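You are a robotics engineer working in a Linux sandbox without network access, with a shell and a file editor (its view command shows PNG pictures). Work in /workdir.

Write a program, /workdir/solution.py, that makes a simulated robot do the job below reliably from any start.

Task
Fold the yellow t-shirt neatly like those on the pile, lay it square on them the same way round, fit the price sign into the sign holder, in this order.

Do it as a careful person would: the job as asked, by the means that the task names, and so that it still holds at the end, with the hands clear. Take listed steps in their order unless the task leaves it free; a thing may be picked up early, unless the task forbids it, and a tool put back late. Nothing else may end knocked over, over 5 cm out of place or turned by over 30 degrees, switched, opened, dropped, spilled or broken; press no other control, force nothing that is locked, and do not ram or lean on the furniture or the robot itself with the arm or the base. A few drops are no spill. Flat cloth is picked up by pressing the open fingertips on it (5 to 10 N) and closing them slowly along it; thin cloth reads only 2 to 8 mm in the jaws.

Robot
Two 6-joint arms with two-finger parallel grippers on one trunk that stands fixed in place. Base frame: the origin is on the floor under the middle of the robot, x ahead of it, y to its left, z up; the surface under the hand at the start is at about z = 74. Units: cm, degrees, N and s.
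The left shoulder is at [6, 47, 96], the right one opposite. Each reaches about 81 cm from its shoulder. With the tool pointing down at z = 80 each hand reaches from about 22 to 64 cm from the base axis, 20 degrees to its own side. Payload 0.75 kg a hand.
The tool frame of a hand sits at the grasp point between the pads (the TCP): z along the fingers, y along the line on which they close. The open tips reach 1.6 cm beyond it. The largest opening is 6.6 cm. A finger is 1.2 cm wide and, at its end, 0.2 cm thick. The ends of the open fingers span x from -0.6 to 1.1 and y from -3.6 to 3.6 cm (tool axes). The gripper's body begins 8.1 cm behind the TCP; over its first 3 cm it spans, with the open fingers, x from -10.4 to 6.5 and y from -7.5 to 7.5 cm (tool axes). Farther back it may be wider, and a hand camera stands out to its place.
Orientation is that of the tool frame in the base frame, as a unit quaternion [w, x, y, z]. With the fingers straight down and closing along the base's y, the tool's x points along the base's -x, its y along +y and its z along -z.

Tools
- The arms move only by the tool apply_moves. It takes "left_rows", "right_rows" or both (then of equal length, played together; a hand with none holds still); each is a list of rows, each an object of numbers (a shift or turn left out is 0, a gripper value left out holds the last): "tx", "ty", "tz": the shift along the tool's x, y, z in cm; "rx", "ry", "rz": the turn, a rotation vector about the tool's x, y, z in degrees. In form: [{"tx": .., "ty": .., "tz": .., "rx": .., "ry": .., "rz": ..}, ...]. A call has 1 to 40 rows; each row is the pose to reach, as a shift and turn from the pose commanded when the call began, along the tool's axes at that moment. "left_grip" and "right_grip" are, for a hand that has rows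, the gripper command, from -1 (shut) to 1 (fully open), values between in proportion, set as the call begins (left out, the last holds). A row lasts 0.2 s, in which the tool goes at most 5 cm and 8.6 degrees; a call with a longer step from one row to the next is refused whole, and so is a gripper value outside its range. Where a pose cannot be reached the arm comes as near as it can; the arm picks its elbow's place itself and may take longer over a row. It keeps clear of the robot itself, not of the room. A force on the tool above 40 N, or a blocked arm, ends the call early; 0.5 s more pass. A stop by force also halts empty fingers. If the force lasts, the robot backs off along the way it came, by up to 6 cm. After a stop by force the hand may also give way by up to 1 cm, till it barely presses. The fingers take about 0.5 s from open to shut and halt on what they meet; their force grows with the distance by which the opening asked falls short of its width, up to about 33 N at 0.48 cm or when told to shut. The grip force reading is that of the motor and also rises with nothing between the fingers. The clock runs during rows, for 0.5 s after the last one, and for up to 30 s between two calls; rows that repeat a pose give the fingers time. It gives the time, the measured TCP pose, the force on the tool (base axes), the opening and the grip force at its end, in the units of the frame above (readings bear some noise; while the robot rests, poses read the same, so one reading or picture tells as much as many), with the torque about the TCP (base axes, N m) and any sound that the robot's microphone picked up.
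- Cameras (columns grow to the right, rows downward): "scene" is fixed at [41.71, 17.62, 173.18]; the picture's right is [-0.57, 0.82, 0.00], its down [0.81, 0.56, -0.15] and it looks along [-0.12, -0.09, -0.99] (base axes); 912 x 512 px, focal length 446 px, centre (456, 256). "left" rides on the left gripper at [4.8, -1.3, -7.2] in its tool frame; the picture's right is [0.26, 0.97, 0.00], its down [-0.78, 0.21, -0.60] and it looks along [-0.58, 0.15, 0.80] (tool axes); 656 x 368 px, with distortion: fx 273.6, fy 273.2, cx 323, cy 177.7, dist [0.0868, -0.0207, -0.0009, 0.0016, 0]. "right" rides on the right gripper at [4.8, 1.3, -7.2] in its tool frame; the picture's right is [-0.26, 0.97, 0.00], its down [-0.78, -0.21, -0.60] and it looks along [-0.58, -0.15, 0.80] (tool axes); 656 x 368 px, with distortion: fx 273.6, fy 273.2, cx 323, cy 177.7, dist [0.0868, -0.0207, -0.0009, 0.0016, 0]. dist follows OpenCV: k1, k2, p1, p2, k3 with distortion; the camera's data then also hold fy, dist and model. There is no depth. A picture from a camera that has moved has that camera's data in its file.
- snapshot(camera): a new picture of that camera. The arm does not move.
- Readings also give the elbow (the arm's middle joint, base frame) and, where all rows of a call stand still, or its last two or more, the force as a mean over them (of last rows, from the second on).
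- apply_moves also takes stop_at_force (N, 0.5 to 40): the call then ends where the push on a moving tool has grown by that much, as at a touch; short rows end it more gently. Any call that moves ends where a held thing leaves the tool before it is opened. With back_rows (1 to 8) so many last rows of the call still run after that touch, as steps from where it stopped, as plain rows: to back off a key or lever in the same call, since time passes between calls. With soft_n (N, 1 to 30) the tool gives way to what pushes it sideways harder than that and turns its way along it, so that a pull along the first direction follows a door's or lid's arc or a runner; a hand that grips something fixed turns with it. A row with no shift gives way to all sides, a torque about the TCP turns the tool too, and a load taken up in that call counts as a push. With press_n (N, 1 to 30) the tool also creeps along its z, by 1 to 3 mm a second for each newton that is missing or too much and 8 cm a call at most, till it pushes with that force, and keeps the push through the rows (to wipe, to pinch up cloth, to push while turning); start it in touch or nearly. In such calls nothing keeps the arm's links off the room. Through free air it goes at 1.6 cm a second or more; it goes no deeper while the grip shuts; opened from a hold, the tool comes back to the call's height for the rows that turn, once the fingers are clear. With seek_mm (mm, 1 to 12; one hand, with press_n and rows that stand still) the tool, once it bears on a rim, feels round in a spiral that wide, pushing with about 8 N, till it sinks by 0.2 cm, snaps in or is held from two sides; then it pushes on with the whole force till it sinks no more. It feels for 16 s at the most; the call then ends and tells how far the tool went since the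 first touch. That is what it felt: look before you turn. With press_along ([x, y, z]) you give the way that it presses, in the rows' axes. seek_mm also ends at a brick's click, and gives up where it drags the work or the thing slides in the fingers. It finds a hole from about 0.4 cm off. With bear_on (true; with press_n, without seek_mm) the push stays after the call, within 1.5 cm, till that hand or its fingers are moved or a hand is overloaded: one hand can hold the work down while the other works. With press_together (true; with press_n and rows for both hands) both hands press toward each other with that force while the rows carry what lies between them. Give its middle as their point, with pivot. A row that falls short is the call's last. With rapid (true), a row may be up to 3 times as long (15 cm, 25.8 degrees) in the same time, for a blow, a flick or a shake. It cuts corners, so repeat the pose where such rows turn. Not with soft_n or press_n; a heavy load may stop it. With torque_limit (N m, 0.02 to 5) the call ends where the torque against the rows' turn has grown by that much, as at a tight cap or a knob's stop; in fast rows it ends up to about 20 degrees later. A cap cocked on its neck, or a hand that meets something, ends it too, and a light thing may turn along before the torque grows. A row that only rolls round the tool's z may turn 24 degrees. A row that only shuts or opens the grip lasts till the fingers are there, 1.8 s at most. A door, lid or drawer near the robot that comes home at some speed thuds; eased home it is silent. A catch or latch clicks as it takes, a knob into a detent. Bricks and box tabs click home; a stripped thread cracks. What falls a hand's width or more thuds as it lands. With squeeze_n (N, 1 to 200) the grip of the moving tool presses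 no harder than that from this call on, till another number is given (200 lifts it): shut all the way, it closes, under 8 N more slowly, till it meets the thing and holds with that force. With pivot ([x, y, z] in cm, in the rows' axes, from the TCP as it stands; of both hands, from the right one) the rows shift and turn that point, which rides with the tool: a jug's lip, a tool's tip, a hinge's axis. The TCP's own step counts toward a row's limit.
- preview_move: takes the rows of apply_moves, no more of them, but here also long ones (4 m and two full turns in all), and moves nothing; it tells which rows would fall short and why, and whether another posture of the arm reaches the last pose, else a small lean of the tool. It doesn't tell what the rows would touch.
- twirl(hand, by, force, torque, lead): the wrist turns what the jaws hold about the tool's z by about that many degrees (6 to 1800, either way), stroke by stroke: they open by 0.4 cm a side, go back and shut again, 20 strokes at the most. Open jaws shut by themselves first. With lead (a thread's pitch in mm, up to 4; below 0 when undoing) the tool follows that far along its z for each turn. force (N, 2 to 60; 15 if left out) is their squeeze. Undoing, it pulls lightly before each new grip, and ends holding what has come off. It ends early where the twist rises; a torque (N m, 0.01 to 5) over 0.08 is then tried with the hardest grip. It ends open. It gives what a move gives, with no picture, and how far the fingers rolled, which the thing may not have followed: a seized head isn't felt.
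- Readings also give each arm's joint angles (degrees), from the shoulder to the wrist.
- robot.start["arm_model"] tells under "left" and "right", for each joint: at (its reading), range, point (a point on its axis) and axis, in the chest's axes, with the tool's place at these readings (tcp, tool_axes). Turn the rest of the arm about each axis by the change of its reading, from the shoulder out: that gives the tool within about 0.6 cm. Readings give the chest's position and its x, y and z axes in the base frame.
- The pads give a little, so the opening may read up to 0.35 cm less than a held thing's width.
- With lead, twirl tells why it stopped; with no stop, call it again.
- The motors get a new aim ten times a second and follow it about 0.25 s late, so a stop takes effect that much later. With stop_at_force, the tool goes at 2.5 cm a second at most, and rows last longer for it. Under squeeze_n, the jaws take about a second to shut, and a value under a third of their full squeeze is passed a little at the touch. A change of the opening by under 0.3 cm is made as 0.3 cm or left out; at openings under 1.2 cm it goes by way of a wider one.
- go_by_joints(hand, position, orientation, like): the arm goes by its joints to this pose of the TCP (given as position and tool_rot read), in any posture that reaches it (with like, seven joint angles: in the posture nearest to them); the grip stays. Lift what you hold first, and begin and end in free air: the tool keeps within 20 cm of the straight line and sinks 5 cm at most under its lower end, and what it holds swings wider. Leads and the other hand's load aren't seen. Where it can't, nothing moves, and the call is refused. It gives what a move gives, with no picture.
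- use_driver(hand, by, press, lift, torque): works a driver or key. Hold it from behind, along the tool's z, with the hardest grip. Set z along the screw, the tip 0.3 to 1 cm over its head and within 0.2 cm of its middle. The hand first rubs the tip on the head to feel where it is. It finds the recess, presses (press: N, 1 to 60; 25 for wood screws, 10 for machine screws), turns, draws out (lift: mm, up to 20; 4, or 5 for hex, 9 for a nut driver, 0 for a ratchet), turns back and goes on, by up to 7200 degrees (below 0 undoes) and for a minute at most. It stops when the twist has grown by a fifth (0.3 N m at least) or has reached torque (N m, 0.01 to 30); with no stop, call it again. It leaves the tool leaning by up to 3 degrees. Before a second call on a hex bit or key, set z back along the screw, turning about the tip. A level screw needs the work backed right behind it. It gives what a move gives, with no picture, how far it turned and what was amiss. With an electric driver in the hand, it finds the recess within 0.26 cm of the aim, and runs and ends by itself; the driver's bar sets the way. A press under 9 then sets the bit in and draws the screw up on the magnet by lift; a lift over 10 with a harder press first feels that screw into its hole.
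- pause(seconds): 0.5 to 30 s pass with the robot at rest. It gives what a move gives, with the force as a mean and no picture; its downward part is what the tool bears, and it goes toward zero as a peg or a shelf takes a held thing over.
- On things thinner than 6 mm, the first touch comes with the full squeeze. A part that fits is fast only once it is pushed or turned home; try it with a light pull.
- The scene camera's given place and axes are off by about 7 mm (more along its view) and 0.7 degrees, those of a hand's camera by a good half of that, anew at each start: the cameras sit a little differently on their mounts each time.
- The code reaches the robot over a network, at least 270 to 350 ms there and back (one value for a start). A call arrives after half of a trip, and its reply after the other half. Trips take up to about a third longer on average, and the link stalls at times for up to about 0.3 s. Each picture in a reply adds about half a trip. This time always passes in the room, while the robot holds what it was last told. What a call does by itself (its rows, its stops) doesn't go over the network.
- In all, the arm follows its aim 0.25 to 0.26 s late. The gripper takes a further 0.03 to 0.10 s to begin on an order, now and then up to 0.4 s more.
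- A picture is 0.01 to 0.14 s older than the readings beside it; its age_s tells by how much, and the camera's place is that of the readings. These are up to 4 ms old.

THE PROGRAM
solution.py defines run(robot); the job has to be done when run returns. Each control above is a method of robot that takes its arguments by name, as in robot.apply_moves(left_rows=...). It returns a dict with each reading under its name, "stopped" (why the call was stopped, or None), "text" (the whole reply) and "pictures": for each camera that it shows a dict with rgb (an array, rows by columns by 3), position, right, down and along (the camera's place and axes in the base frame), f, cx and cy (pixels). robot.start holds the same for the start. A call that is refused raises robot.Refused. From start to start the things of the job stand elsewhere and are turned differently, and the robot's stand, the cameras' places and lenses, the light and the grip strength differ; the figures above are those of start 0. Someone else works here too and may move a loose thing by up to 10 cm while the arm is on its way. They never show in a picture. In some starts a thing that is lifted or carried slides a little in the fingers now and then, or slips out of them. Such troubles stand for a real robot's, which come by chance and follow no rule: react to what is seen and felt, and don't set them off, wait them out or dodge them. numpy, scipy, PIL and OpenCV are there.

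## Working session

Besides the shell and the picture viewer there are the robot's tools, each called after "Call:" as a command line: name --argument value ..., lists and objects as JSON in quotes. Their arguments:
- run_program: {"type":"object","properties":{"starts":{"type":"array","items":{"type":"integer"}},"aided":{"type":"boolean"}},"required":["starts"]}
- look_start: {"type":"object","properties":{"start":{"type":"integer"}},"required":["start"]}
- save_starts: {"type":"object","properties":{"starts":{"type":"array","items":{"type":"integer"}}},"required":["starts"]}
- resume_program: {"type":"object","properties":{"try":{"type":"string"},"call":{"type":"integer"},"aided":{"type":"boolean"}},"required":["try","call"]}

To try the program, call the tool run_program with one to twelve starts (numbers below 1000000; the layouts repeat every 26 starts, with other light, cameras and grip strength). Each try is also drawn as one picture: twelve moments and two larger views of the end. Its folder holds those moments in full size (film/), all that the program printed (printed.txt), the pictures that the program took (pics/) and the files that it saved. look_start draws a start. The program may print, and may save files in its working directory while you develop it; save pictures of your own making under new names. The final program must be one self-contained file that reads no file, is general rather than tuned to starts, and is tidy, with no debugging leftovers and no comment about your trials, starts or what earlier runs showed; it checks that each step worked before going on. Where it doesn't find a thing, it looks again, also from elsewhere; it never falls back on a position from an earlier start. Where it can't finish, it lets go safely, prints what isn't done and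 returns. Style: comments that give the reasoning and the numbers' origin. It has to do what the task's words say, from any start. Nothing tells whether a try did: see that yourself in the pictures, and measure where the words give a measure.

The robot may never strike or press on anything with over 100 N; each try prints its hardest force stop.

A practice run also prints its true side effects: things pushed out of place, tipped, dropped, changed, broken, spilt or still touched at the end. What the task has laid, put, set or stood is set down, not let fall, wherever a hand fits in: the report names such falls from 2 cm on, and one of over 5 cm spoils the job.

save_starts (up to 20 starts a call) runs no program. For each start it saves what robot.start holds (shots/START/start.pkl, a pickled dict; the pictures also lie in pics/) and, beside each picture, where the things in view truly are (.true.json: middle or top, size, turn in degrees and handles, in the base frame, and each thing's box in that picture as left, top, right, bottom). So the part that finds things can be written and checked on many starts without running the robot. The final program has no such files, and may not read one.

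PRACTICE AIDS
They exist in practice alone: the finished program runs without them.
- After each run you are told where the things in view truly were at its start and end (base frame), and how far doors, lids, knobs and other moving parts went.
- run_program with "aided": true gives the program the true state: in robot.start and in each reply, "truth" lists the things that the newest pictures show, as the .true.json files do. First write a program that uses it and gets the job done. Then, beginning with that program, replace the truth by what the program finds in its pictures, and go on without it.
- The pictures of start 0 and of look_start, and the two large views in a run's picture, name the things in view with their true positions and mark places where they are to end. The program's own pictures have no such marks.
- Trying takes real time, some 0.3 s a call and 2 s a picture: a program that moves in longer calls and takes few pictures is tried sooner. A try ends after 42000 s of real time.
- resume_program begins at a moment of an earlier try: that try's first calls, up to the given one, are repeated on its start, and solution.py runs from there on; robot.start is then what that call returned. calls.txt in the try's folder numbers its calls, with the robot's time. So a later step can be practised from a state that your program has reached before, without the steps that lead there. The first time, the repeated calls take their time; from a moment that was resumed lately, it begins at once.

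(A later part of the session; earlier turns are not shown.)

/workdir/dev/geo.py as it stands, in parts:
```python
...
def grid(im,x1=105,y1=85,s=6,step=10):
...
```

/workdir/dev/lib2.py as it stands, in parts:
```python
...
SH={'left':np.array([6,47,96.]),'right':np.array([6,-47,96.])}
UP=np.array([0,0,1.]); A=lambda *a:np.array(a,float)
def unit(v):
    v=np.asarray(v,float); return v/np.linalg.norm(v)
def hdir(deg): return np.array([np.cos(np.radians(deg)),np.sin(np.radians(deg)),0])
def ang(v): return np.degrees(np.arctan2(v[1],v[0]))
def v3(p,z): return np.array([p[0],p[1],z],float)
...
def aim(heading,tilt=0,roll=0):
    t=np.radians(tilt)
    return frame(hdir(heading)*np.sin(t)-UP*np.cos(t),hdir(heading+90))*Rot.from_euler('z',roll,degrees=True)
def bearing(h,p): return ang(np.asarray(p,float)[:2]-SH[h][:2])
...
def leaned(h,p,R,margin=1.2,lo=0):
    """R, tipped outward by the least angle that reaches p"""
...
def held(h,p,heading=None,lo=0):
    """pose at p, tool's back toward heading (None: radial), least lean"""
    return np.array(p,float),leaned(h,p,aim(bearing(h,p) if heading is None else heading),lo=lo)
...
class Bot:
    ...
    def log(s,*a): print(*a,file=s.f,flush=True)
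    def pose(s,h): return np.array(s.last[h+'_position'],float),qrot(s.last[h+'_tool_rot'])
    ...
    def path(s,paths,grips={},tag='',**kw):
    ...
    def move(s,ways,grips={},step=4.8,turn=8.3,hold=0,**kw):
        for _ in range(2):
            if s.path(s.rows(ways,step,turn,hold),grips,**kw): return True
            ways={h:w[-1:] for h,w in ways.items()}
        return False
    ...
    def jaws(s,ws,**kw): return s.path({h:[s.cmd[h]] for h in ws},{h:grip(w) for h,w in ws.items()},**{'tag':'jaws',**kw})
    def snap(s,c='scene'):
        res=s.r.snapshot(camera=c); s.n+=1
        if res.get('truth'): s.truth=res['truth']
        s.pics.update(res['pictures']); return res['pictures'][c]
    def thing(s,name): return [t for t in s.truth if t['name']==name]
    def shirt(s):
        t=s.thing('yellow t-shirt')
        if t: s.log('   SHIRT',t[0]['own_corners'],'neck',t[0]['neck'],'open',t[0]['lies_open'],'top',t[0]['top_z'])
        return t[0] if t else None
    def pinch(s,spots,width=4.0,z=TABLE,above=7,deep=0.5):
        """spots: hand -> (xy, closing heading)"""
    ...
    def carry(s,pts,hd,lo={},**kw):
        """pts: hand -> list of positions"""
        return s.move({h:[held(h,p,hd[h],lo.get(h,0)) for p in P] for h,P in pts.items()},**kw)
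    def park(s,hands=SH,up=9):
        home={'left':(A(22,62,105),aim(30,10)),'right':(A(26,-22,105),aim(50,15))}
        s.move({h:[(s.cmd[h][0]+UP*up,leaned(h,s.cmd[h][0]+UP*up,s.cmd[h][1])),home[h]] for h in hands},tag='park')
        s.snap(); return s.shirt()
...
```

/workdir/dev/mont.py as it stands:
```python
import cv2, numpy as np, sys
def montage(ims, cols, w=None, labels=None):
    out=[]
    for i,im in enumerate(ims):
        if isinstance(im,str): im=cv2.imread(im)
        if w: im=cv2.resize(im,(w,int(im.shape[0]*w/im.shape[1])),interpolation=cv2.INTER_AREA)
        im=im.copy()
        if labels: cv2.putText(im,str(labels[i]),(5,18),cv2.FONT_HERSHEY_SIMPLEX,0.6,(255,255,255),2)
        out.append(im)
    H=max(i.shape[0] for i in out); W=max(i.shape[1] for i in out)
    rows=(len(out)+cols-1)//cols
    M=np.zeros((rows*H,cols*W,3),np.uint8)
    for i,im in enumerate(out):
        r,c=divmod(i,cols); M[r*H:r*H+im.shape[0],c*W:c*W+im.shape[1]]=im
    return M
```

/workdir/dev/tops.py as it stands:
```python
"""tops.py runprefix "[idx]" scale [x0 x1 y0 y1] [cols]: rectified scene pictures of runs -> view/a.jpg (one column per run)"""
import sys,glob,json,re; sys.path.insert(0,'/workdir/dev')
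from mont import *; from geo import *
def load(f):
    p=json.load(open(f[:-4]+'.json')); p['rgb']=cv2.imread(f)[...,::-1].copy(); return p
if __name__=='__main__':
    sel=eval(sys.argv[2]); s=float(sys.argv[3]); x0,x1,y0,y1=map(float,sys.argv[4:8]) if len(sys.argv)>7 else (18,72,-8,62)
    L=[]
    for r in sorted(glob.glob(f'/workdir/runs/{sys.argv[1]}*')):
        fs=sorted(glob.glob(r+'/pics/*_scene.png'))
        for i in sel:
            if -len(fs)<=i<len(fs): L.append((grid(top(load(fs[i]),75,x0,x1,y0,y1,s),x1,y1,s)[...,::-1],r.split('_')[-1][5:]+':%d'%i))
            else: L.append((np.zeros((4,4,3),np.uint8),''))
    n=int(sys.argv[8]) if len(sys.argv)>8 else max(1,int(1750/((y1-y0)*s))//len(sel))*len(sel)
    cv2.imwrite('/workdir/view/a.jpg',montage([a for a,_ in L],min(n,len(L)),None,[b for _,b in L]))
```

View /workdir/view/a.jpg

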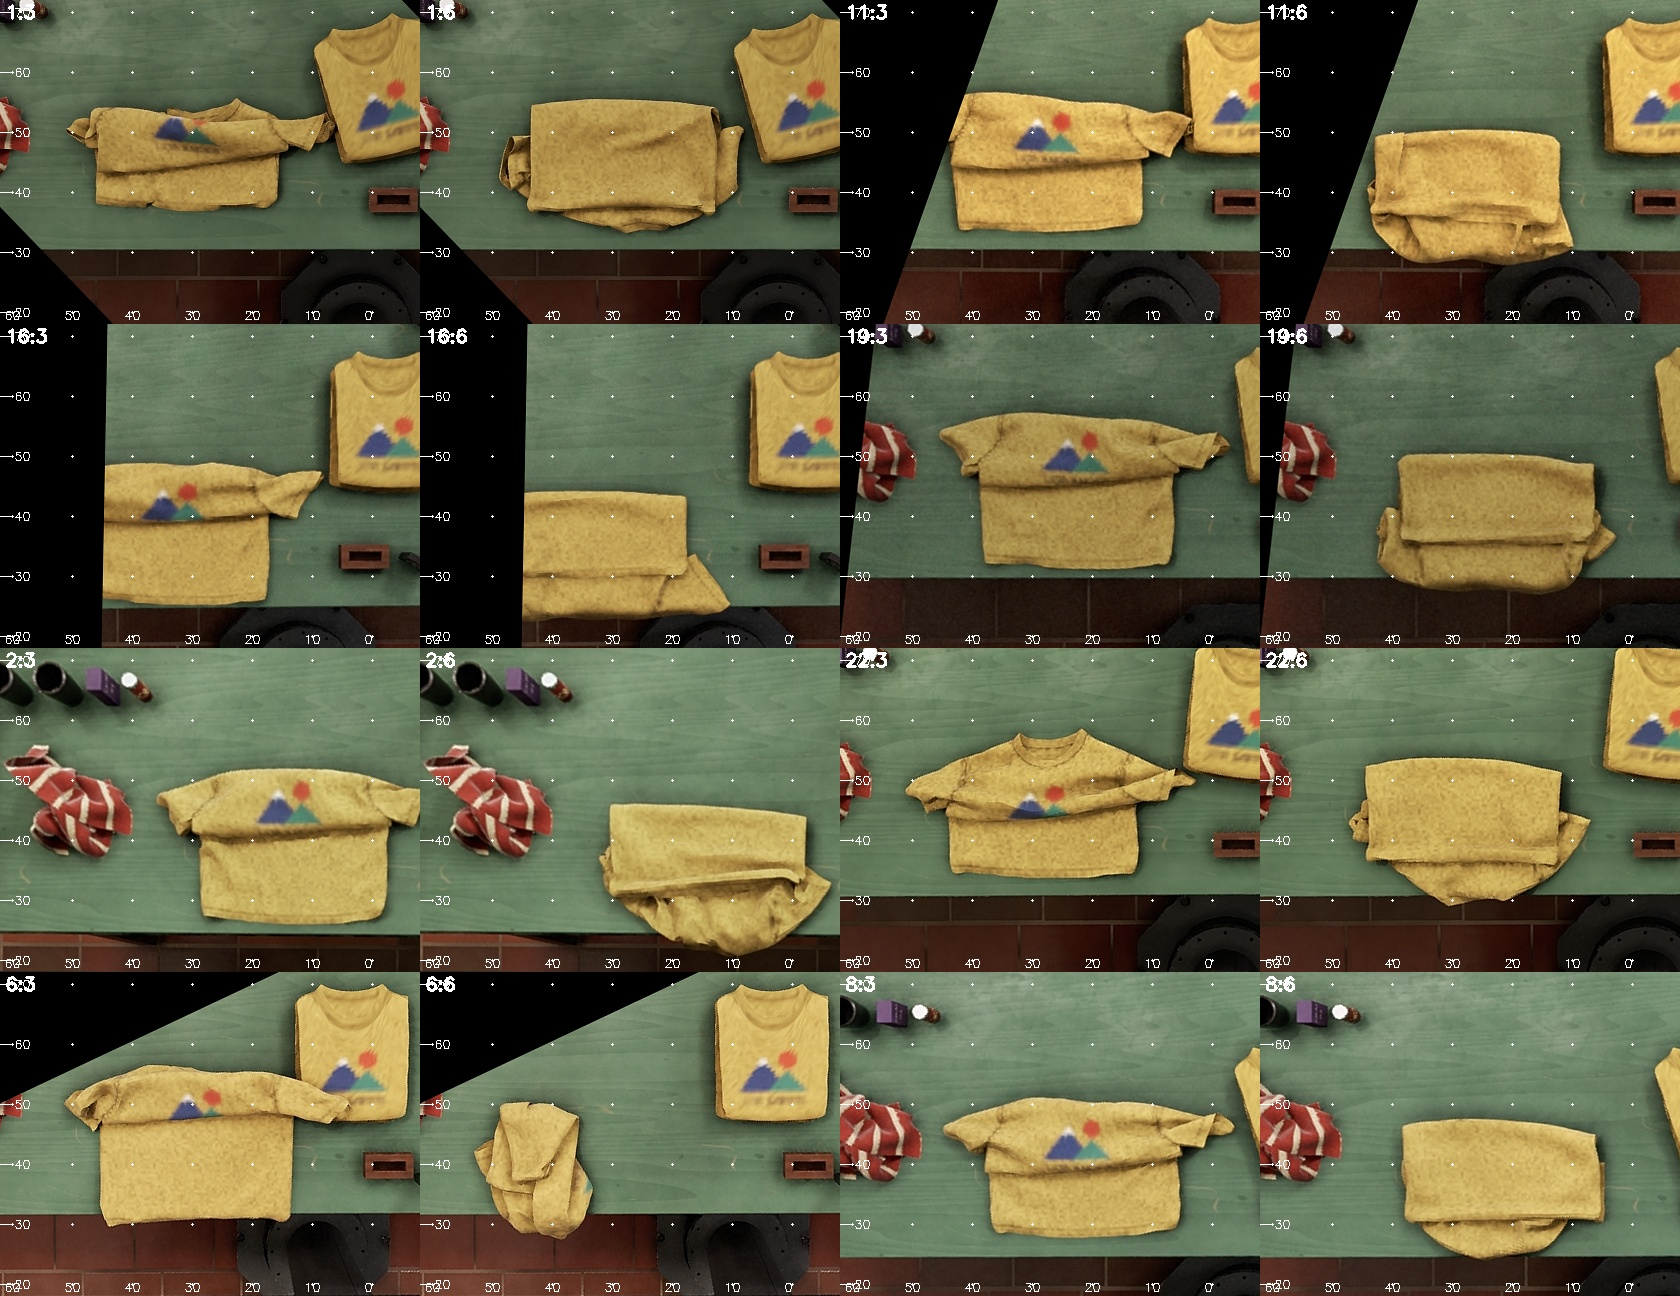

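```bash
cd /workdir && python3 - <<'E'
import sys; sys.path.insert(0,'dev')
from tops import *
L=[];N=[]
for r in ['011_start19','011_start22','011_start8','011_start1']:
    fs=sorted(glob.glob(f'runs/{r}/pics/*_scene.png'))
    for i in (4,5,-1):
        L.append(grid(top(load(fs[i]),75,5,70,-15,70,5),70,70,5)[...,::-1]); N.append(r[9:]+':%d'%i)
L=[L[j*3+i] for i in range(3) for j in range(4)];N=[N[j*3+i] for i in range(3) for j in range(4)]
cv2.imwrite('view/a.jpg',montage(L,4,None,N))
E
grep -A1 -h "hemhang\| lay \| back " runs/011_start22/log.txt runs/011_start8/log.txt runs/011_start1/log.txt | cut -c1-200
```

```text
[24 hemhang t=63.8 w=650] r [ 32.1  14.9 118.4] e[ 0.6  1.2 -3.6] Fz-2.6 o0.36 g11.2 q[ 0 49  0] | l [ 31.6  41.4 122. ] e[0.1 0.1 0. ] Fz1.8 o0.36 g31.8 q[  0 113 -78] 
   SHIRT [[31.8, 42.7, 120.5], [31.8, 14.7, 118.5], [27.6, 12.8, 85.9], [27.3, 44.9, 91.2]] neck [28.3, 32.4, 79.1] open 0.15 top 122.1
[26 lay t=68.5 w=693] r [55.6 13.7 92. ] e[ 0.1  0.  -1. ] Fz1.1 o0.36 g11.4 q[ 1  0 -1] | l [55.1 41.3 93.4] e[-0.4 -0.   0.4] Fz-1.3 o0.36 g32.4 q[  0  79 -84] 
   SHIRT [[55.1, 42.7, 91.8], [55.7, 13.4, 92.0], [42.5, 8.5, 74.8], [42.2, 45.4, 76.1]] neck [29.8, 27.9, 74.2] open 0.53 top 93.6
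[28 back t=72.0 w=732] r [37.6 13.6 76.4] e[ 0.6 -0.1 -0.6] Fz1.2 o0.36 g11.4 q[-1 43  0] | l [37.6 41.3 77.8] e[0.6 0.  0.8] Fz0.7 o0.36 g32.5 q[  1  32 -81] 
[29 jaws t=73.2 w=748] l [37.4 41.2 77.6] e[ 0.4 -0.   0.6] Fz1.2 o2.97 g0.0 q[  1  32 -81] | r [37.5 13.6 76.4] e[ 0.5 -0.1 -0.6] Fz1.4 o2.97 g0.0 q[ 0 43  0] 
--
[23 hemhang t=62.4 w=646] r [ 27.2   7.  120.1] e[ 0.7  0.8 -1.9] Fz-0.8 o0.39 g6.9 q[ 0 79  0] | l [ 26.5  33.6 122.1] e[ 0.  -0.2  0.1] Fz3.0 o0.34 g31.3 q[  0 113 -55] 
   SHIRT [[26.2, 35.3, 120.6], [27.9, 8.2, 117.2], [23.4, 7.3, 87.4], [29.0, 38.1, 92.1]] neck [23.9, 22.8, 80.1] open 0.14 top 122.4
[25 lay t=67.2 w=693] r [50.3  6.3 92.3] e[-0.2  0.1 -0.7] Fz-1.1 o0.39 g6.4 q[ 0 55  0] | l [49.9 33.9 93.6] e[-0.6  0.1  0.6] Fz-0.7 o0.34 g31.4 q[  0  75 -72] 
   SHIRT [[49.7, 35.9, 92.1], [50.9, 6.9, 89.4], [32.7, 5.3, 75.5], [39.9, 36.0, 75.7]] neck [25.7, 20.8, 74.2] open 0.5 top 93.8
[27 back t=70.8 w=734] r [32.5  5.9 76.7] e[ 0.5 -0.3 -0.3] Fz6.8 o0.42 g7.0 q[ 0 49  0] | l [32.7 33.5 77.8] e[ 0.7 -0.3  0.8] Fz2.2 o0.34 g31.3 q[  0  30 -62] 
[28 jaws t=72.0 w=755] l [32.6 33.5 77.7] e[ 0.6 -0.3  0.7] Fz1.3 o2.94 g0.1 q[  0  30 -62] | r [32.   6.1 76.6] e[ 0.  -0.1 -0.4] Fz6.9 o3.02 g0.2 q[ 0 49 -1] 
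--
[23 hemhang t=67.1 w=752] r [ 32.4  14.8 118.7] e[ 0.9  1.1 -3.3] Fz-1.5 o0.36 g32.9 q[ 0 49  0] | l [ 31.8  41.5 122. ] e[ 0.3  0.2 -0. ] Fz3.1 o0.41 g9.4 q[  0 113 -78] 
   SHIRT [[32.1, 42.4, 120.6], [32.2, 15.1, 116.4], [35.8, 16.2, 86.7], [28.0, 46.1, 88.8]] neck [30.4, 29.4, 79.4] open 0.14 top 121.7
[25 lay t=71.9 w=815] r [55.3 13.8 92.2] e[-0.2  0.1 -0.8] Fz0.5 o0.36 g32.7 q[-1  1  1] | l [55.  41.2 93.6] e[-0.5 -0.1  0.6] Fz0.2 o0.41 g9.4 q[  0  79 -83] 
   SHIRT [[55.2, 42.2, 92.0], [55.6, 14.7, 90.1], [44.4, 14.1, 74.2], [41.0, 46.2, 75.1]] neck [33.5, 24.9, 74.3] open 0.52 top 93.2
[27 back t=75.5 w=854] r [37.5 13.8 77.2] e[0.5 0.1 0.2] Fz0.9 o0.36 g32.8 q[ 0 43  0] | l [37.6 41.2 77.7] e[ 0.6 -0.1  0.7] Fz2.3 o0.41 g9.7 q[  0  32 -80] 
[28 jaws t=76.7 w=868] l [37.5 41.2 77.6] e[ 0.5 -0.1  0.6] Fz0.9 o3.0 g0.0 q[  0  32 -80] | r [37.3 13.6 76.7] e[ 0.3 -0.1 -0.3] Fz1.6 o2.95 g0.0 q[ 0 43  0] 
```

View /workdir/view/a.jpg

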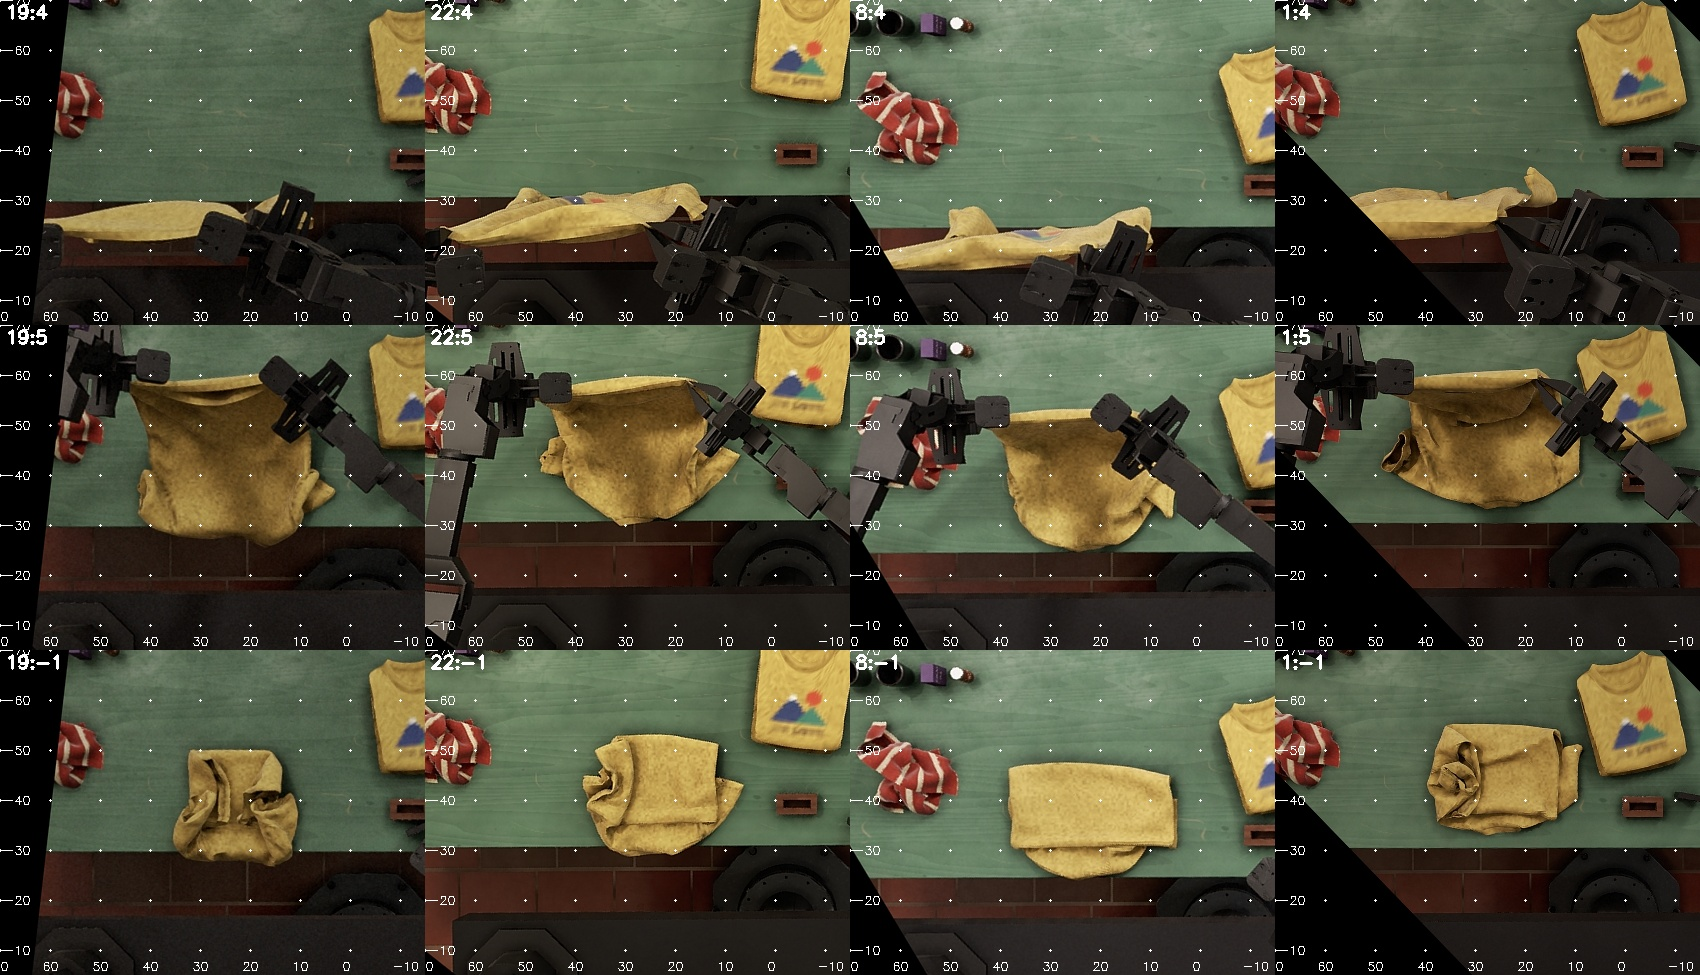

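View /workdir/runs/011_start8/film.png

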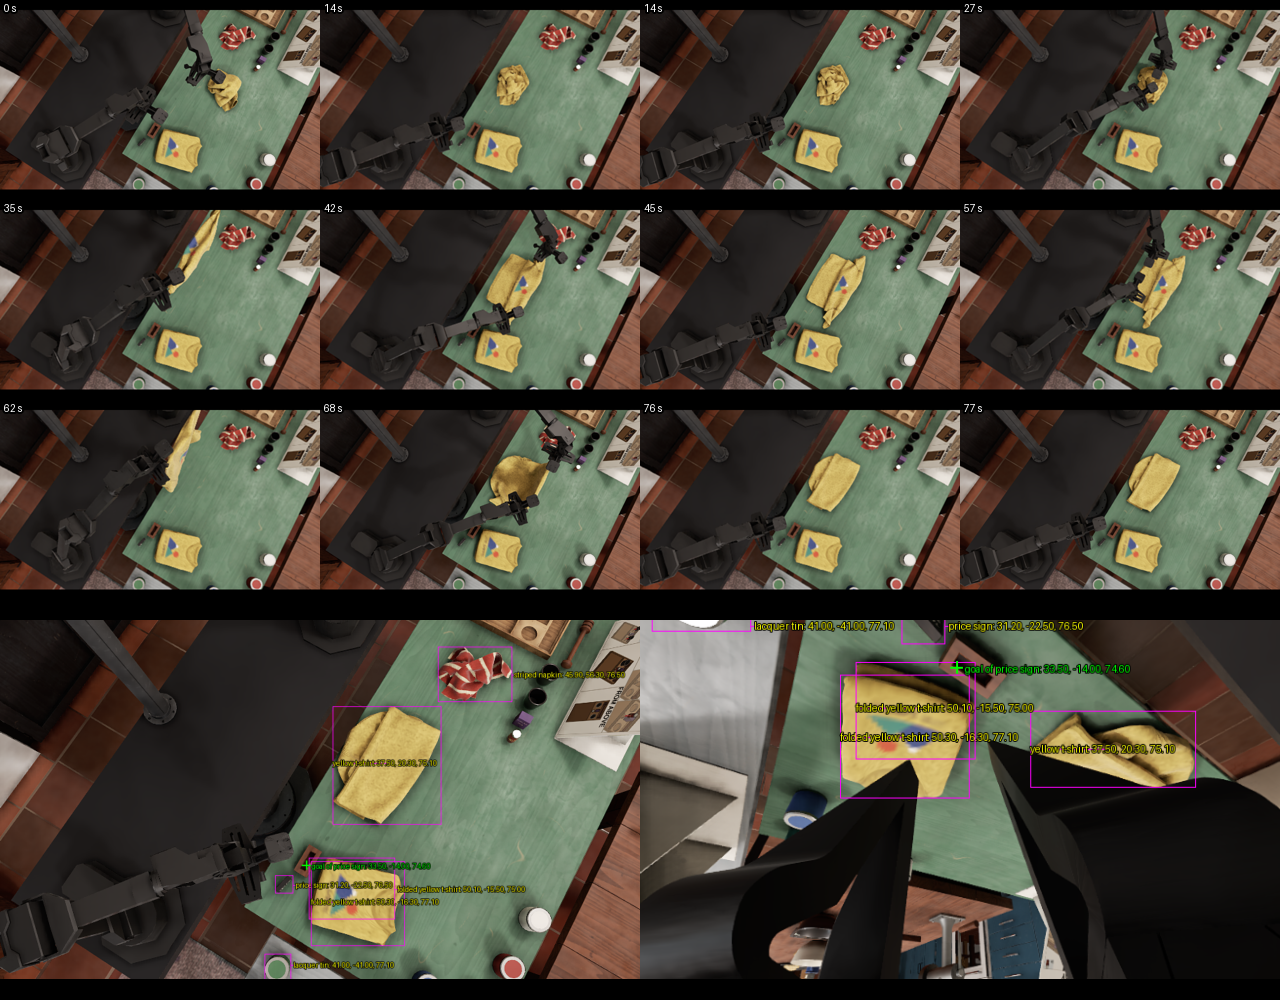

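```bash
cd /workdir
cat > dev/e8.py <<'E'
def spread(b,hx,hy):
    t=b.shirt(); o=np.array(t['own_corners']); c=np.array(t['centre'])
    T=A(hx+2,min(hy+21,13.)); a=ang(o[2]-c)
    p=v3(c,77); _,R=held('left',p)
    b.move({'right':[(A(26,-22,105),aim(50,15))],'left':[(p+UP*14,leaned('left',p+UP*14,R))]})
    b.go('left',(p,R),tag='in'); b.jaws({'left':1.4})
    q=v3(T-11.4*hdir(-100)[:2],77.5); RT=Rot.from_euler('z',-100-a,degrees=True)*aim(bearing('left',p),0)
    b.go('left',(q,RT),tag='slide'); b.jaws({'left':4.3})
    t=b.park(['left'],14); o=np.array(t['own_corners']); c=np.array(t['centre'])
    pr=o[2][:2]-unit((o[2]-c)[:2])*0.8; d=unit((o[3]-c)[:2]); pl=o[3][:2]+d*0.5
    b.move({'right':[held('right',v3(pr,92))],'left':[held('left',v3(pl,92))]})
    b.pinch({'right':(pr,bearing('right',pr)+90),'left':(pl,ang(d)+90)})
    hd={'left':None,'right':None}; yc=min(hy+34,28.5-(hx-33.5)*.4); S=22.5
    b.move({'right':[held('right',A(42,8,z),lo=15) for z in (84,90,96)],'left':[held('left',A(44,22,110),lo=20),held('left',A(43,19,125),lo=50),held('left',A(42,16,139),lo=84)]},hold=2,tag='hang')
    x0=hx-6
    b.move({'right':[held('right',A(44,2,108),lo=15),held('right',A(x0+2,yc-S,116),lo=15)],'left':[held('left',A(44,36,132),lo=66),held('left',A(x0+2,yc+S,115),lo=20)]},hold=3,tag='level')
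    P=[(x0,109),(x0,107.5),(x0+6,104),(x0+22,88),(x0+22,85),(x0+14,77.5)]
    b.carry({'right':[A(x,yc-S,max(z+.5,80)) for x,z in P],'left':[A(x,yc+S,z) for x,z in P]},hd,lo={'right':15},step=3,tag='layfwd')
    b.jaws({h:4 for h in SH})
    return b.park()
def strip(b,t,hx,hy,var):
    o=np.array(t['own_corners']); o[:,2]=0; l=unit(o[0]-o[1]); u=A(l[1],-l[0],0); n=v3(t['neck'],0)
    ls=unit(o[3]-o[2]); us=A(ls[1],-ls[0],0)
    pr=(o[0]+o[1])/2-l*9.0+u*1.5; pl=n-ls*9.0-us*2.0
    b.move({'right':[held('right',v3(pr,90))],'left':[held('left',v3(pl,90))]})
    hd=b.pinch({'right':(pr,ang(l)),'left':(pl,ang(ls))},3.5)
    U=40; u=hdir(U); l=hdir(U+90); hd={'right':None,'left':hd['left']+U-ang(us)}
    H3=A(hx-7,min(27.5-(hx-33.5)*.3,hy+33),0); H2=H3-18.5*l+u*1.5
    def at(s,z,d): return H2+l*s+UP*z,H2+l*s+UP*z+u*d
    def go(P,**kw): b.carry({'right':[p[0] for p in P],'left':[p[1] for p in P]},hd,lo={'right':15},**kw)
    go([(v3(pr,88),v3(pr+unit(pl-pr)*28,88)),at(4,112,34)],hold=2,tag='lift')
    for d in (36,37,38,38+var*1.0):
        go([at(4,112,d)],tag='span'); L=b.last
        b.log('    span',d,np.round((b.pose('left')[0]-b.pose('right')[0])@u,2),np.round(np.array(L['left_ft_force'])@u,1),np.round(np.array(L['right_ft_force'])@u,1))
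    b.snap(); b.shirt()
    go([at(3,108.5,d),at(8,105,d),at(19.5,93.5,d)],step=2.5,tag='lay1'); b.snap(); b.shirt()
    go([at(2,78.5,d),at(0,77,d)],step=2.5,tag='lay2')
    b.jaws({'left':3}); b.park(['left'])
    return H2,u,l,hd
def tow(b,H2,u,l,hx,hy):
    p=H2+l*16.5
    b.go('left',held('left',v3(p,90))); hd=b.pinch({'left':(p,ang(u))},3.5); hd['right']=None
    u2=hdir(10); l2=hdir(100); Q2=A(max(41,hx+1),min(14,hy+21),0); E=Q2-u2*17.5; h0=hd['left']; W={'left':[],'right':[]}
    for f in (.25,.5,.75,1):
        a=ang(u)+(10-ang(u))*f; q=H2+(E-H2)*f+UP*(80 if f<1 else 78)
        W['right'].append(held('right',q,lo=15)); W['left'].append(held('left',q+hdir(a+90)*16.5,h0+a-ang(u)))
    b.move(W,step=2.5,tag='tow'); b.jaws({h:3 for h in SH})
    return b.park(),Q2
def place(b,t,Q2,pile):
    n=v3(t['neck'],0); o=np.array(t['own_corners']); m=v3((o[0]+o[1])/2,0); u=unit(n-m); l=A(-u[1],u[0],0); Q=n-u*20.5; S=7.2
    b.move({'right':[held('right',v3(Q-l*S,90))],'left':[held('left',v3(Q+l*S,90))]})
    hd=b.pinch({'right':(Q-l*S,ang(u)),'left':(Q+l*S,ang(u))},3.5)
    a=pile['yaw']+90; pu=hdir(a); pl=hdir(a+90); N=v3(pile['centre'],0)-pu*11.45; hd={'right':None,'left':hd['left']+a-ang(u)}
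    far=24.
    while max(np.linalg.norm((N+pu*far+pl*S*s-SH[h])[:2]) for h,s in (('left',1),('right',-1)))>78.3: far-=.5
    b.log('far',far)
    def go(P,**kw): b.carry({'right':[c-k*S+UP*z for c,k,z in P],'left':[c+k*S+UP*z for c,k,z in P]},hd,lo={'right':15},**kw)
    go([(Q+u*3,l,90),(Q+u*5,l,104)],step=3,tag='up'); b.snap(); b.shirt()
    go([(N+pu*far,pl,104)],step=3,hold=4,tag='over'); b.snap(); b.shirt()
    go([(N+pu*far,pl,101.5),(N+pu*(far-4),pl,99),(N+pu*3,pl,83),(N+pu*1,pl,81)],step=2.5,tag='lay')
    b.jaws({h:3 for h in SH}); b.park()
def main(b):
    hx,hy=b.thing('sign holder')[0]['top'][:2]; var=int(b.thing('yellow t-shirt')[0]['centre'][0]*10)%2
    pile=max(b.thing('folded yellow t-shirt'),key=lambda t:t['centre'][2]); b.log('var',var)
    t=spread(b,hx,hy); H2,u,l,hd=strip(b,t,hx,hy,var); t,Q2=tow(b,H2,u,l,hx,hy); place(b,t,Q2,pile)
E
cat dev/lib2.py dev/e8.py > solution.py; for n in 19 2 8 22 11 6 1 16; do python3 dev/mock.py $n | grep -o "EXC.*\|^[0-9]* ok [0-9.]*\|REACH \(lay\|back\|level\|span\|tow\|over l\)[^']*" | tr '\n' ' '; echo; done
```

```text
19 ok 108.0 REACH over left -0.9 
2 ok 106.2 
8 ok 108.2 
22 ok 113.6 
11 ok 111.8 
6 ok 109.4 
1 ok 109.4 
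16 ok 111.6 
```

```bash
cd /workdir && ls runs | tail -3 && cat dev/lib2.py dev/e8.py | cmp - solution.py && echo same && sed -i 's/>78.3: far/>77.3: far/' dev/e8.py && cat dev/lib2.py dev/e8.py > solution.py && python3 dev/mock.py 19 | grep -o "EXC.*\|^[0-9]* ok [0-9.]*\|REACH \(lay\|back\|level\|span\|tow\|over l\)[^']*"
```

```text
011_start22
011_start6
011_start8
same
19 ok 108.0
REACH over left -0.9
```

```bash
cd /workdir && grep -A2 "REACH over left\|^far" /tmp/mock/log.txt | cut -c1-200
```

```text
   REACH over left -0.9
[19 over t=43.3 w=0] r [63.7 19.2 77.4] e[0. 0. 0.] Fz0.3 o3.5 g0.1 q[ 0 98 60] | l [69.4  5.9 77.4] e[-0.  0.  0.] Fz0.2 o3.5 g0.1 q[ 0 93 51] 
   REACH down right -14.6
--
far 14.5
[46 up t=94.6 w=1] r [ 51.4  10.5 104. ] e[ 0. -0.  0.] Fz0.3 o0.3 g0.1 q[ 0 98 60] | l [ 54.5  24.6 104. ] e[0. 0. 0.] Fz0.2 o0.3 g0.1 q[ 0 93 51] 
   SHIRT [[52.3, 16.2, 74.2], [59.3, 17.6, 74.2], [64.7, 6.5, 74.1], [55.3, 24.9, 74.1]] neck [68.1, 14.2, 74.5] open 0.19 top 84.4
```

Call:
run_program --starts '[19,2,8,22,11,6,1,16]' --aided true

```text
start 19: the program ran to its end; ended at 128 s after 53 calls; force stops 0; side effects: none; picture: runs/012_start19/film.png
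truly, at the start (base frame, cm): yellow t-shirt middle [60.5, 17.1, 77.2], its own corners (two of the hem, then the upper outer ends) [[52.3, 16.2, 74.2], [59.3, 17.6, 74.2], [64.7, 6.5, 74.1], [55.3, 24.9, 74.1]], the middle of its top edge [68.1, 14.2, 74.5], 19% lying open; price sign middle [34.6, -15.6, 76.5], turned -66.0 degrees; sign holder top [38.5, -14.0, 74.6], turned -90.0 degrees; folded yellow t-shirt middle [57.4, -16.0, 77.1], turned -83.0 degrees; folded yellow t-shirt middle [57.5, -15.3, 75.0], turned -86.0 degrees
truly, at the end (base frame, cm): yellow t-shirt middle [53.7, -14.6, 79.8], its own corners (two of the hem, then the upper outer ends) [[61.6, -7.9, 78.4], [59.9, -22.9, 78.3], [58.6, -16.6, 79.7], [57.3, -14.3, 79.3]], the middle of its top edge [64.1, -14.4, 78.3], 27% lying open; price sign middle [34.6, -15.6, 76.5], turned -66.0 degrees; sign holder top [38.5, -14.0, 74.6], turned -90.0 degrees; lacquer tin middle [46.0, -41.0, 77.1], turned 0.0 degrees; striped napkin middle [50.9, 56.3, 76.5], its own corners [[43.1, 57.8, 74.1], [47.0, 50.0, 74.2], [46.5, 47.2, 74.1], [61.1, 60.6, 75.0]], 19% lying open; folded yellow t-shirt middle [57.4, -16.0, 77.1], turned -83.0 degrees; folded yellow t-shirt middle [57.5, -15.3, 75.0], turned -86.0 degrees

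start 2: the program ran to its end; ended at 126 s after 53 calls; force stops 0; side effects: none; picture: runs/012_start2/film.png
truly, at the start (base frame, cm): yellow t-shirt middle [53.9, 14.6, 77.2], its own corners (two of the hem, then the upper outer ends) [[45.9, 12.1, 74.2], [52.5, 14.8, 74.2], [60.0, 5.0, 74.1], [47.2, 21.2, 74.1]], the middle of its top edge [61.9, 13.2, 74.5], 19% lying open; price sign middle [37.7, -30.6, 76.5], turned -76.0 degrees; sign holder top [33.5, -19.0, 74.6], turned -90.0 degrees; folded yellow t-shirt middle [55.6, -19.7, 77.1], turned -88.0 degrees; folded yellow t-shirt middle [55.5, -19.4, 75.0], turned -91.0 degrees; lacquer tin middle [41.0, -46.0, 77.1], turned 0.0 degrees; lacquer tin middle [42.0, -56.0, 77.1], turned 0.0 degrees
truly, at the end (base frame, cm): yellow t-shirt middle [49.1, -15.0, 80.5], its own corners (two of the hem, then the upper outer ends) [[56.5, -14.9, 78.9], [45.9, -12.9, 78.3], [55.3, -12.9, 79.2], [50.2, -18.5, 79.4]], the middle of its top edge [57.9, -15.2, 79.1], 19% lying open; price sign middle [37.7, -30.6, 76.5], turned -76.0 degrees; sign holder top [33.5, -19.0, 74.6], turned -90.0 degrees; striped napkin middle [45.9, 51.3, 76.5], its own corners [[38.1, 52.8, 74.1], [42.0, 45.0, 74.2], [41.5, 42.2, 74.1], [56.1, 55.6, 75.0]], 19% lying open; lacquer tin middle [41.0, -46.0, 77.1], turned 0.0 degrees; folded yellow t-shirt middle [55.6, -19.7, 77.1], turned -88.0 degrees; folded yellow t-shirt middle [55.5, -19.4, 75.0], turned -91.0 degrees

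start 8: the program ran to its end; ended at 124 s after 60 calls; force stops 0; side effects: none; picture: runs/012_start8/film.png
truly, at the start (base frame, cm): yellow t-shirt middle [55.2, 25.8, 77.2], its own corners (two of the hem, then the upper outer ends) [[47.1, 23.6, 74.2], [53.9, 26.0, 74.2], [60.9, 15.9, 74.1], [48.8, 32.6, 74.1]], the middle of its top edge [63.1, 24.0, 74.5], 19% lying open; price sign middle [31.2, -22.5, 76.5], turned -103.0 degrees; sign holder top [33.5, -14.0, 74.6], turned -90.0 degrees; folded yellow t-shirt middle [50.3, -16.3, 77.1], turned -74.0 degrees; folded yellow t-shirt middle [50.1, -15.5, 75.0], turned -77.0 degrees; cinnamon tin middle [65.0, 45.0, 76.3], turned -90.0 degrees
truly, at the end (base frame, cm): yellow t-shirt middle [43.5, 17.5, 75.7], its own corners (two of the hem, then the upper outer ends) [[32.5, 21.2, 74.2], [47.6, -1.5, 74.2], [41.5, -3.1, 74.8], [41.6, 42.0, 75.7]], the middle of its top edge [50.2, 19.3, 74.2], 32% lying open; price sign middle [31.2, -22.5, 76.5], turned -103.0 degrees; sign holder top [33.5, -14.0, 74.6], turned -90.0 degrees; lacquer tin middle [41.0, -41.0, 77.1], turned 0.0 degrees; striped napkin middle [45.9, 56.3, 76.5], its own corners [[38.1, 57.8, 74.1], [42.0, 50.0, 74.2], [41.5, 47.2, 74.1], [56.1, 60.6, 75.0]], 19% lying open; folded yellow t-shirt middle [50.3, -16.3, 77.1], turned -74.0 degrees; folded yellow t-shirt middle [50.1, -15.5, 75.0], turned -77.0 degrees

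start 22: the program ran to its end; ended at 119 s after 54 calls; force stops 0; side effects: none; picture: runs/012_start22/film.png
truly, at the start (base frame, cm): yellow t-shirt middle [62.4, 34.2, 77.2], its own corners (two of the hem, then the upper outer ends) [[54.2, 35.8, 74.2], [61.3, 35.0, 74.2], [63.1, 22.8, 74.1], [59.7, 43.2, 74.1]], the middle of its top edge [68.7, 29.1, 74.5], 19% lying open; price sign middle [34.7, -16.5, 76.5], turned -102.0 degrees; sign holder top [38.5, -4.0, 74.6], turned -90.0 degrees; lacquer tin middle [46.0, -31.0, 77.1], turned 0.0 degrees; folded yellow t-shirt middle [60.7, -5.4, 77.1], turned -97.0 degrees; folded yellow t-shirt middle [60.5, -5.7, 75.0], turned -100.0 degrees; lacquer tin middle [47.0, -41.0, 77.1], turned 0.0 degrees; cinnamon tin middle [70.0, 55.0, 76.3], turned -90.0 degrees; striped napkin middle [50.9, 66.3, 76.5], its own corners [[43.0, 67.8, 74.1], [47.0, 60.0, 74.2], [46.5, 57.3, 74.1], [61.0, 70.6, 75.0]], 19% lying open; chocolate pack middle [70.0, 60.5, 76.5], turned 0.0 degrees
truly, at the end (base frame, cm): yellow t-shirt middle [60.2, -2.4, 79.0], its own corners (two of the hem, then the upper outer ends) [[68.8, 8.2, 74.2], [64.0, -8.2, 78.3], [62.5, -12.2, 79.6], [66.4, 0.2, 79.3]], the middle of its top edge [68.3, -4.3, 78.3], 33% lying open; price sign middle [34.7, -16.5, 76.5], turned -102.0 degrees; sign holder top [38.5, -4.0, 74.6], turned -90.0 degrees; lacquer tin middle [46.0, -31.0, 77.1], turned 0.0 degrees; lacquer tin middle [47.0, -41.0, 77.1], turned 0.0 degrees; striped napkin middle [50.9, 66.3, 76.5], its own corners [[43.0, 67.8, 74.1], [47.0, 60.0, 74.2], [46.5, 57.3, 74.1], [61.0, 70.6, 75.0]], 19% lying open; lacquer tin middle [45.5, -51.0, 77.1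], turned 0.0 degrees

start 11: the program ran to its end; ended at 125 s after 55 calls; force stops 0; side effects: none; picture: runs/012_start11/film.png
truly, at the start (base frame, cm): yellow t-shirt middle [52.9, 33.4, 77.2], its own corners (two of the hem, then the upper outer ends) [[45.1, 30.4, 74.2], [51.6, 33.5, 74.2], [59.6, 24.1, 74.1], [45.8, 39.5, 74.1]], the middle of its top edge [61.0, 32.4, 74.5], 19% lying open; price sign middle [38.1, -16.8, 76.5], turned -93.0 degrees; sign holder top [38.5, -4.0, 74.6], turned -90.0 degrees; folded yellow t-shirt middle [57.9, -4.0, 77.1], turned -88.0 degrees; folded yellow t-shirt middle [57.7, -3.7, 75.0], turned -91.0 degrees; lacquer tin middle [46.0, -31.0, 77.1], turned 0.0 degrees; lacquer tin middle [47.0, -41.0, 77.1], turned 0.0 degrees
truly, at the end (base frame, cm): yellow t-shirt middle [62.4, 4.6, 78.1], its own corners (two of the hem, then the upper outer ends) [[65.9, 14.1, 74.6], [58.8, 11.3, 74.1], [71.9, 1.8, 74.1], [62.4, 7.9, 77.7]], the middle of its top edge [71.0, 4.0, 79.1], 28% lying open; price sign middle [38.1, -16.8, 76.5], turned -93.0 degrees; sign holder top [38.5, -4.0, 74.6], turned -90.0 degrees; lacquer tin middle [46.0, -31.0, 77.1], turned 0.0 degrees; lacquer tin middle [47.0, -41.0, 77.1], turned 0.0 degrees; striped napkin middle [50.9, 66.3, 76.5], its own corners [[43.0, 67.8, 74.1], [47.0, 60.0, 74.2], [46.5, 57.3, 74.1], [61.0, 70.6, 75.0]], 19% lying open; folded yellow t-shirt middle [56.8, -4.1, 77.1], turned -93.0 degrees; lacquer tin middle [45.5, -51.0, 77.1], turned 0.0 degrees

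start 6: the program ran to its end; ended at 128 s after 61 calls; force stops 0; side effects: none; picture: runs/012_start6/film.png
truly, at the start (base frame, cm): yellow t-shirt middle [59.9, 24.5, 77.2], its own corners (two of the hem, then the upper outer ends) [[51.6, 24.1, 74.2], [58.7, 25.0, 74.2], [63.3, 13.6, 74.1], [55.2, 32.6, 74.1]], the middle of its top edge [67.3, 21.0, 74.5], 19% lying open; price sign middle [36.8, -11.0, 76.5], turned -74.0 degrees; sign holder top [38.5, -4.0, 74.6], turned -90.0 degrees; folded yellow t-shirt middle [57.5, 2.2, 77.1], turned -90.0 degrees; folded yellow t-shirt middle [57.3, 2.4, 75.0], turned -92.0 degrees; lacquer tin middle [46.0, -31.0, 77.1], turned 0.0 degrees; lacquer tin middle [47.0, -41.0, 77.1], turned 0.0 degrees
truly, at the end (base frame, cm): yellow t-shirt middle [33.6, 6.4, 75.3], its own corners (two of the hem, then the upper outer ends) [[32.1, 15.3, 74.2], [35.0, 4.6, 75.0], [43.6, 5.8, 77.0], [31.8, 20.5, 74.1]], the middle of its top edge [38.0, 0.8, 78.4], 22% lying open; price sign middle [36.8, -11.0, 76.5], turned -74.0 degrees; sign holder top [38.5, -4.0, 74.6], turned -90.0 degrees; lacquer tin middle [46.0, -31.0, 77.1], turned 0.0 degrees; lacquer tin middle [47.0, -41.0, 77.1], turned 0.0 degrees; striped napkin middle [50.9, 66.3, 76.5], its own corners [[43.1, 67.8, 74.1], [47.1, 60.0, 74.2], [46.5, 57.2, 74.1], [61.1, 70.6, 75.0]], 19% lying open; lacquer tin middle [45.5, -51.0, 77.1], turned 0.0 degrees

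start 1: the program ran to its end; ended at 130 s after 62 calls; force stops 2, the hardest at 48 N; side effects: none; picture: runs/012_start1/film.png
truly, at the start (base frame, cm): yellow t-shirt middle [54.6, 22.5, 77.2], its own corners (two of the hem, then the upper outer ends) [[46.5, 24.6, 74.2], [53.6, 23.4, 74.2], [54.7, 11.1, 74.1], [52.5, 31.6, 74.1]], the middle of its top edge [60.6, 17.0, 74.5], 19% lying open; price sign middle [40.5, -13.0, 76.5], turned -100.0 degrees; sign holder top [38.5, -4.0, 74.6], turned -90.0 degrees; folded yellow t-shirt middle [57.2, -1.8, 77.1], turned -76.0 degrees; folded yellow t-shirt middle [57.1, -0.9, 75.0], turned -78.0 degrees; lacquer tin middle [46.0, -31.0, 77.1], turned 0.0 degrees; cinnamon tin middle [70.0, 55.0, 76.3], turned -90.0 degrees; lacquer tin middle [47.0, -41.0, 77.1], turned 0.0 degrees; striped napkin middle [50.9, 66.3, 76.5], its own corners [[43.1, 67.8, 74.1], [47.1, 60.0, 74.2], [46.5, 57.2, 74.1], [61.1, 70.6, 75.0]], 19% lying open
truly, at the end (base frame, cm): yellow t-shirt middle [34.4, 6.6, 74.5], its own corners (two of the hem, then the upper outer ends) [[27.0, 8.7, 55.8], [29.3, 0.1, 73.7], [47.2, 18.0, 74.9], [35.4, 11.6, 74.1]], the middle of its top edge [30.9, 1.4, 78.7], 22% lying open; price sign middle [40.5, -13.0, 76.5], turned -100.0 degrees; sign holder top [38.5, -4.0, 74.6], turned -90.0 degrees; lacquer tin middle [46.0, -31.0, 77.1], turned 0.0 degrees; lacquer tin middle [47.0, -41.0, 77.1], turned 0.0 degrees; striped napkin middle [50.9, 66.3, 76.5], its own corners [[43.1, 67.8, 74.1], [47.1, 60.0, 74.2], [46.5, 57.2, 74.1], [61.1, 70.6, 75.0]], 19% lying open; folded yellow t-shirt middle [56.3, -2.9, 77.1], turned -77.0 degrees

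start 16: the program ran to its end; ended at 124 s after 56 calls; force stops 0; side effects: none; picture: runs/012_start16/film.png
truly, at the start (base frame, cm): yellow t-shirt middle [57.1, 33.7, 77.2], its own corners (two of the hem, then the upper outer ends) [[49.6, 30.0, 74.2], [55.8, 33.7, 74.2], [64.6, 25.2, 74.1], [49.5, 39.1, 74.1]], the middle of its top edge [65.2, 33.5, 74.5], 19% lying open; price sign middle [32.4, -7.5, 76.5], turned -120.0 degrees; sign holder top [33.5, 1.0, 74.6], turned -90.0 degrees; folded yellow t-shirt middle [56.0, -2.8, 77.1], turned -91.0 degrees; folded yellow t-shirt middle [55.9, -2.7, 75.0], turned -94.0 degrees; lacquer tin middle [41.0, -26.0, 77.1], turned 0.0 degrees; lacquer tin middle [42.0, -36.0, 77.1], turned 0.0 degrees
truly, at the end (base frame, cm): yellow t-shirt middle [61.5, 5.0, 78.6], its own corners (two of the hem, then the upper outer ends) [[65.0, 8.9, 74.8], [65.3, 6.5, 74.2], [67.9, 2.1, 74.1], [65.1, 7.6, 77.8]], the middle of its top edge [73.6, 5.0, 77.6], 24% lying open; price sign middle [32.4, -7.5, 76.5], turned -120.0 degrees; sign holder top [33.5, 1.0, 74.6], turned -90.0 degrees; lacquer tin middle [41.0, -26.0, 77.1], turned 0.0 degrees; lacquer tin middle [42.0, -36.0, 77.1], turned 0.0 degrees; striped napkin middle [45.9, 71.3, 76.5], its own corners [[38.1, 72.8, 74.1], [42.1, 65.0, 74.2], [41.5, 62.2, 74.1], [56.1, 75.6, 75.0]], 19% lying open; lacquer tin middle [40.5, -46.0, 77.1], turned 0.0 degrees; folded yellow t-shirt middle [55.5, -2.6, 77.1], turned -96.0 degrees
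```

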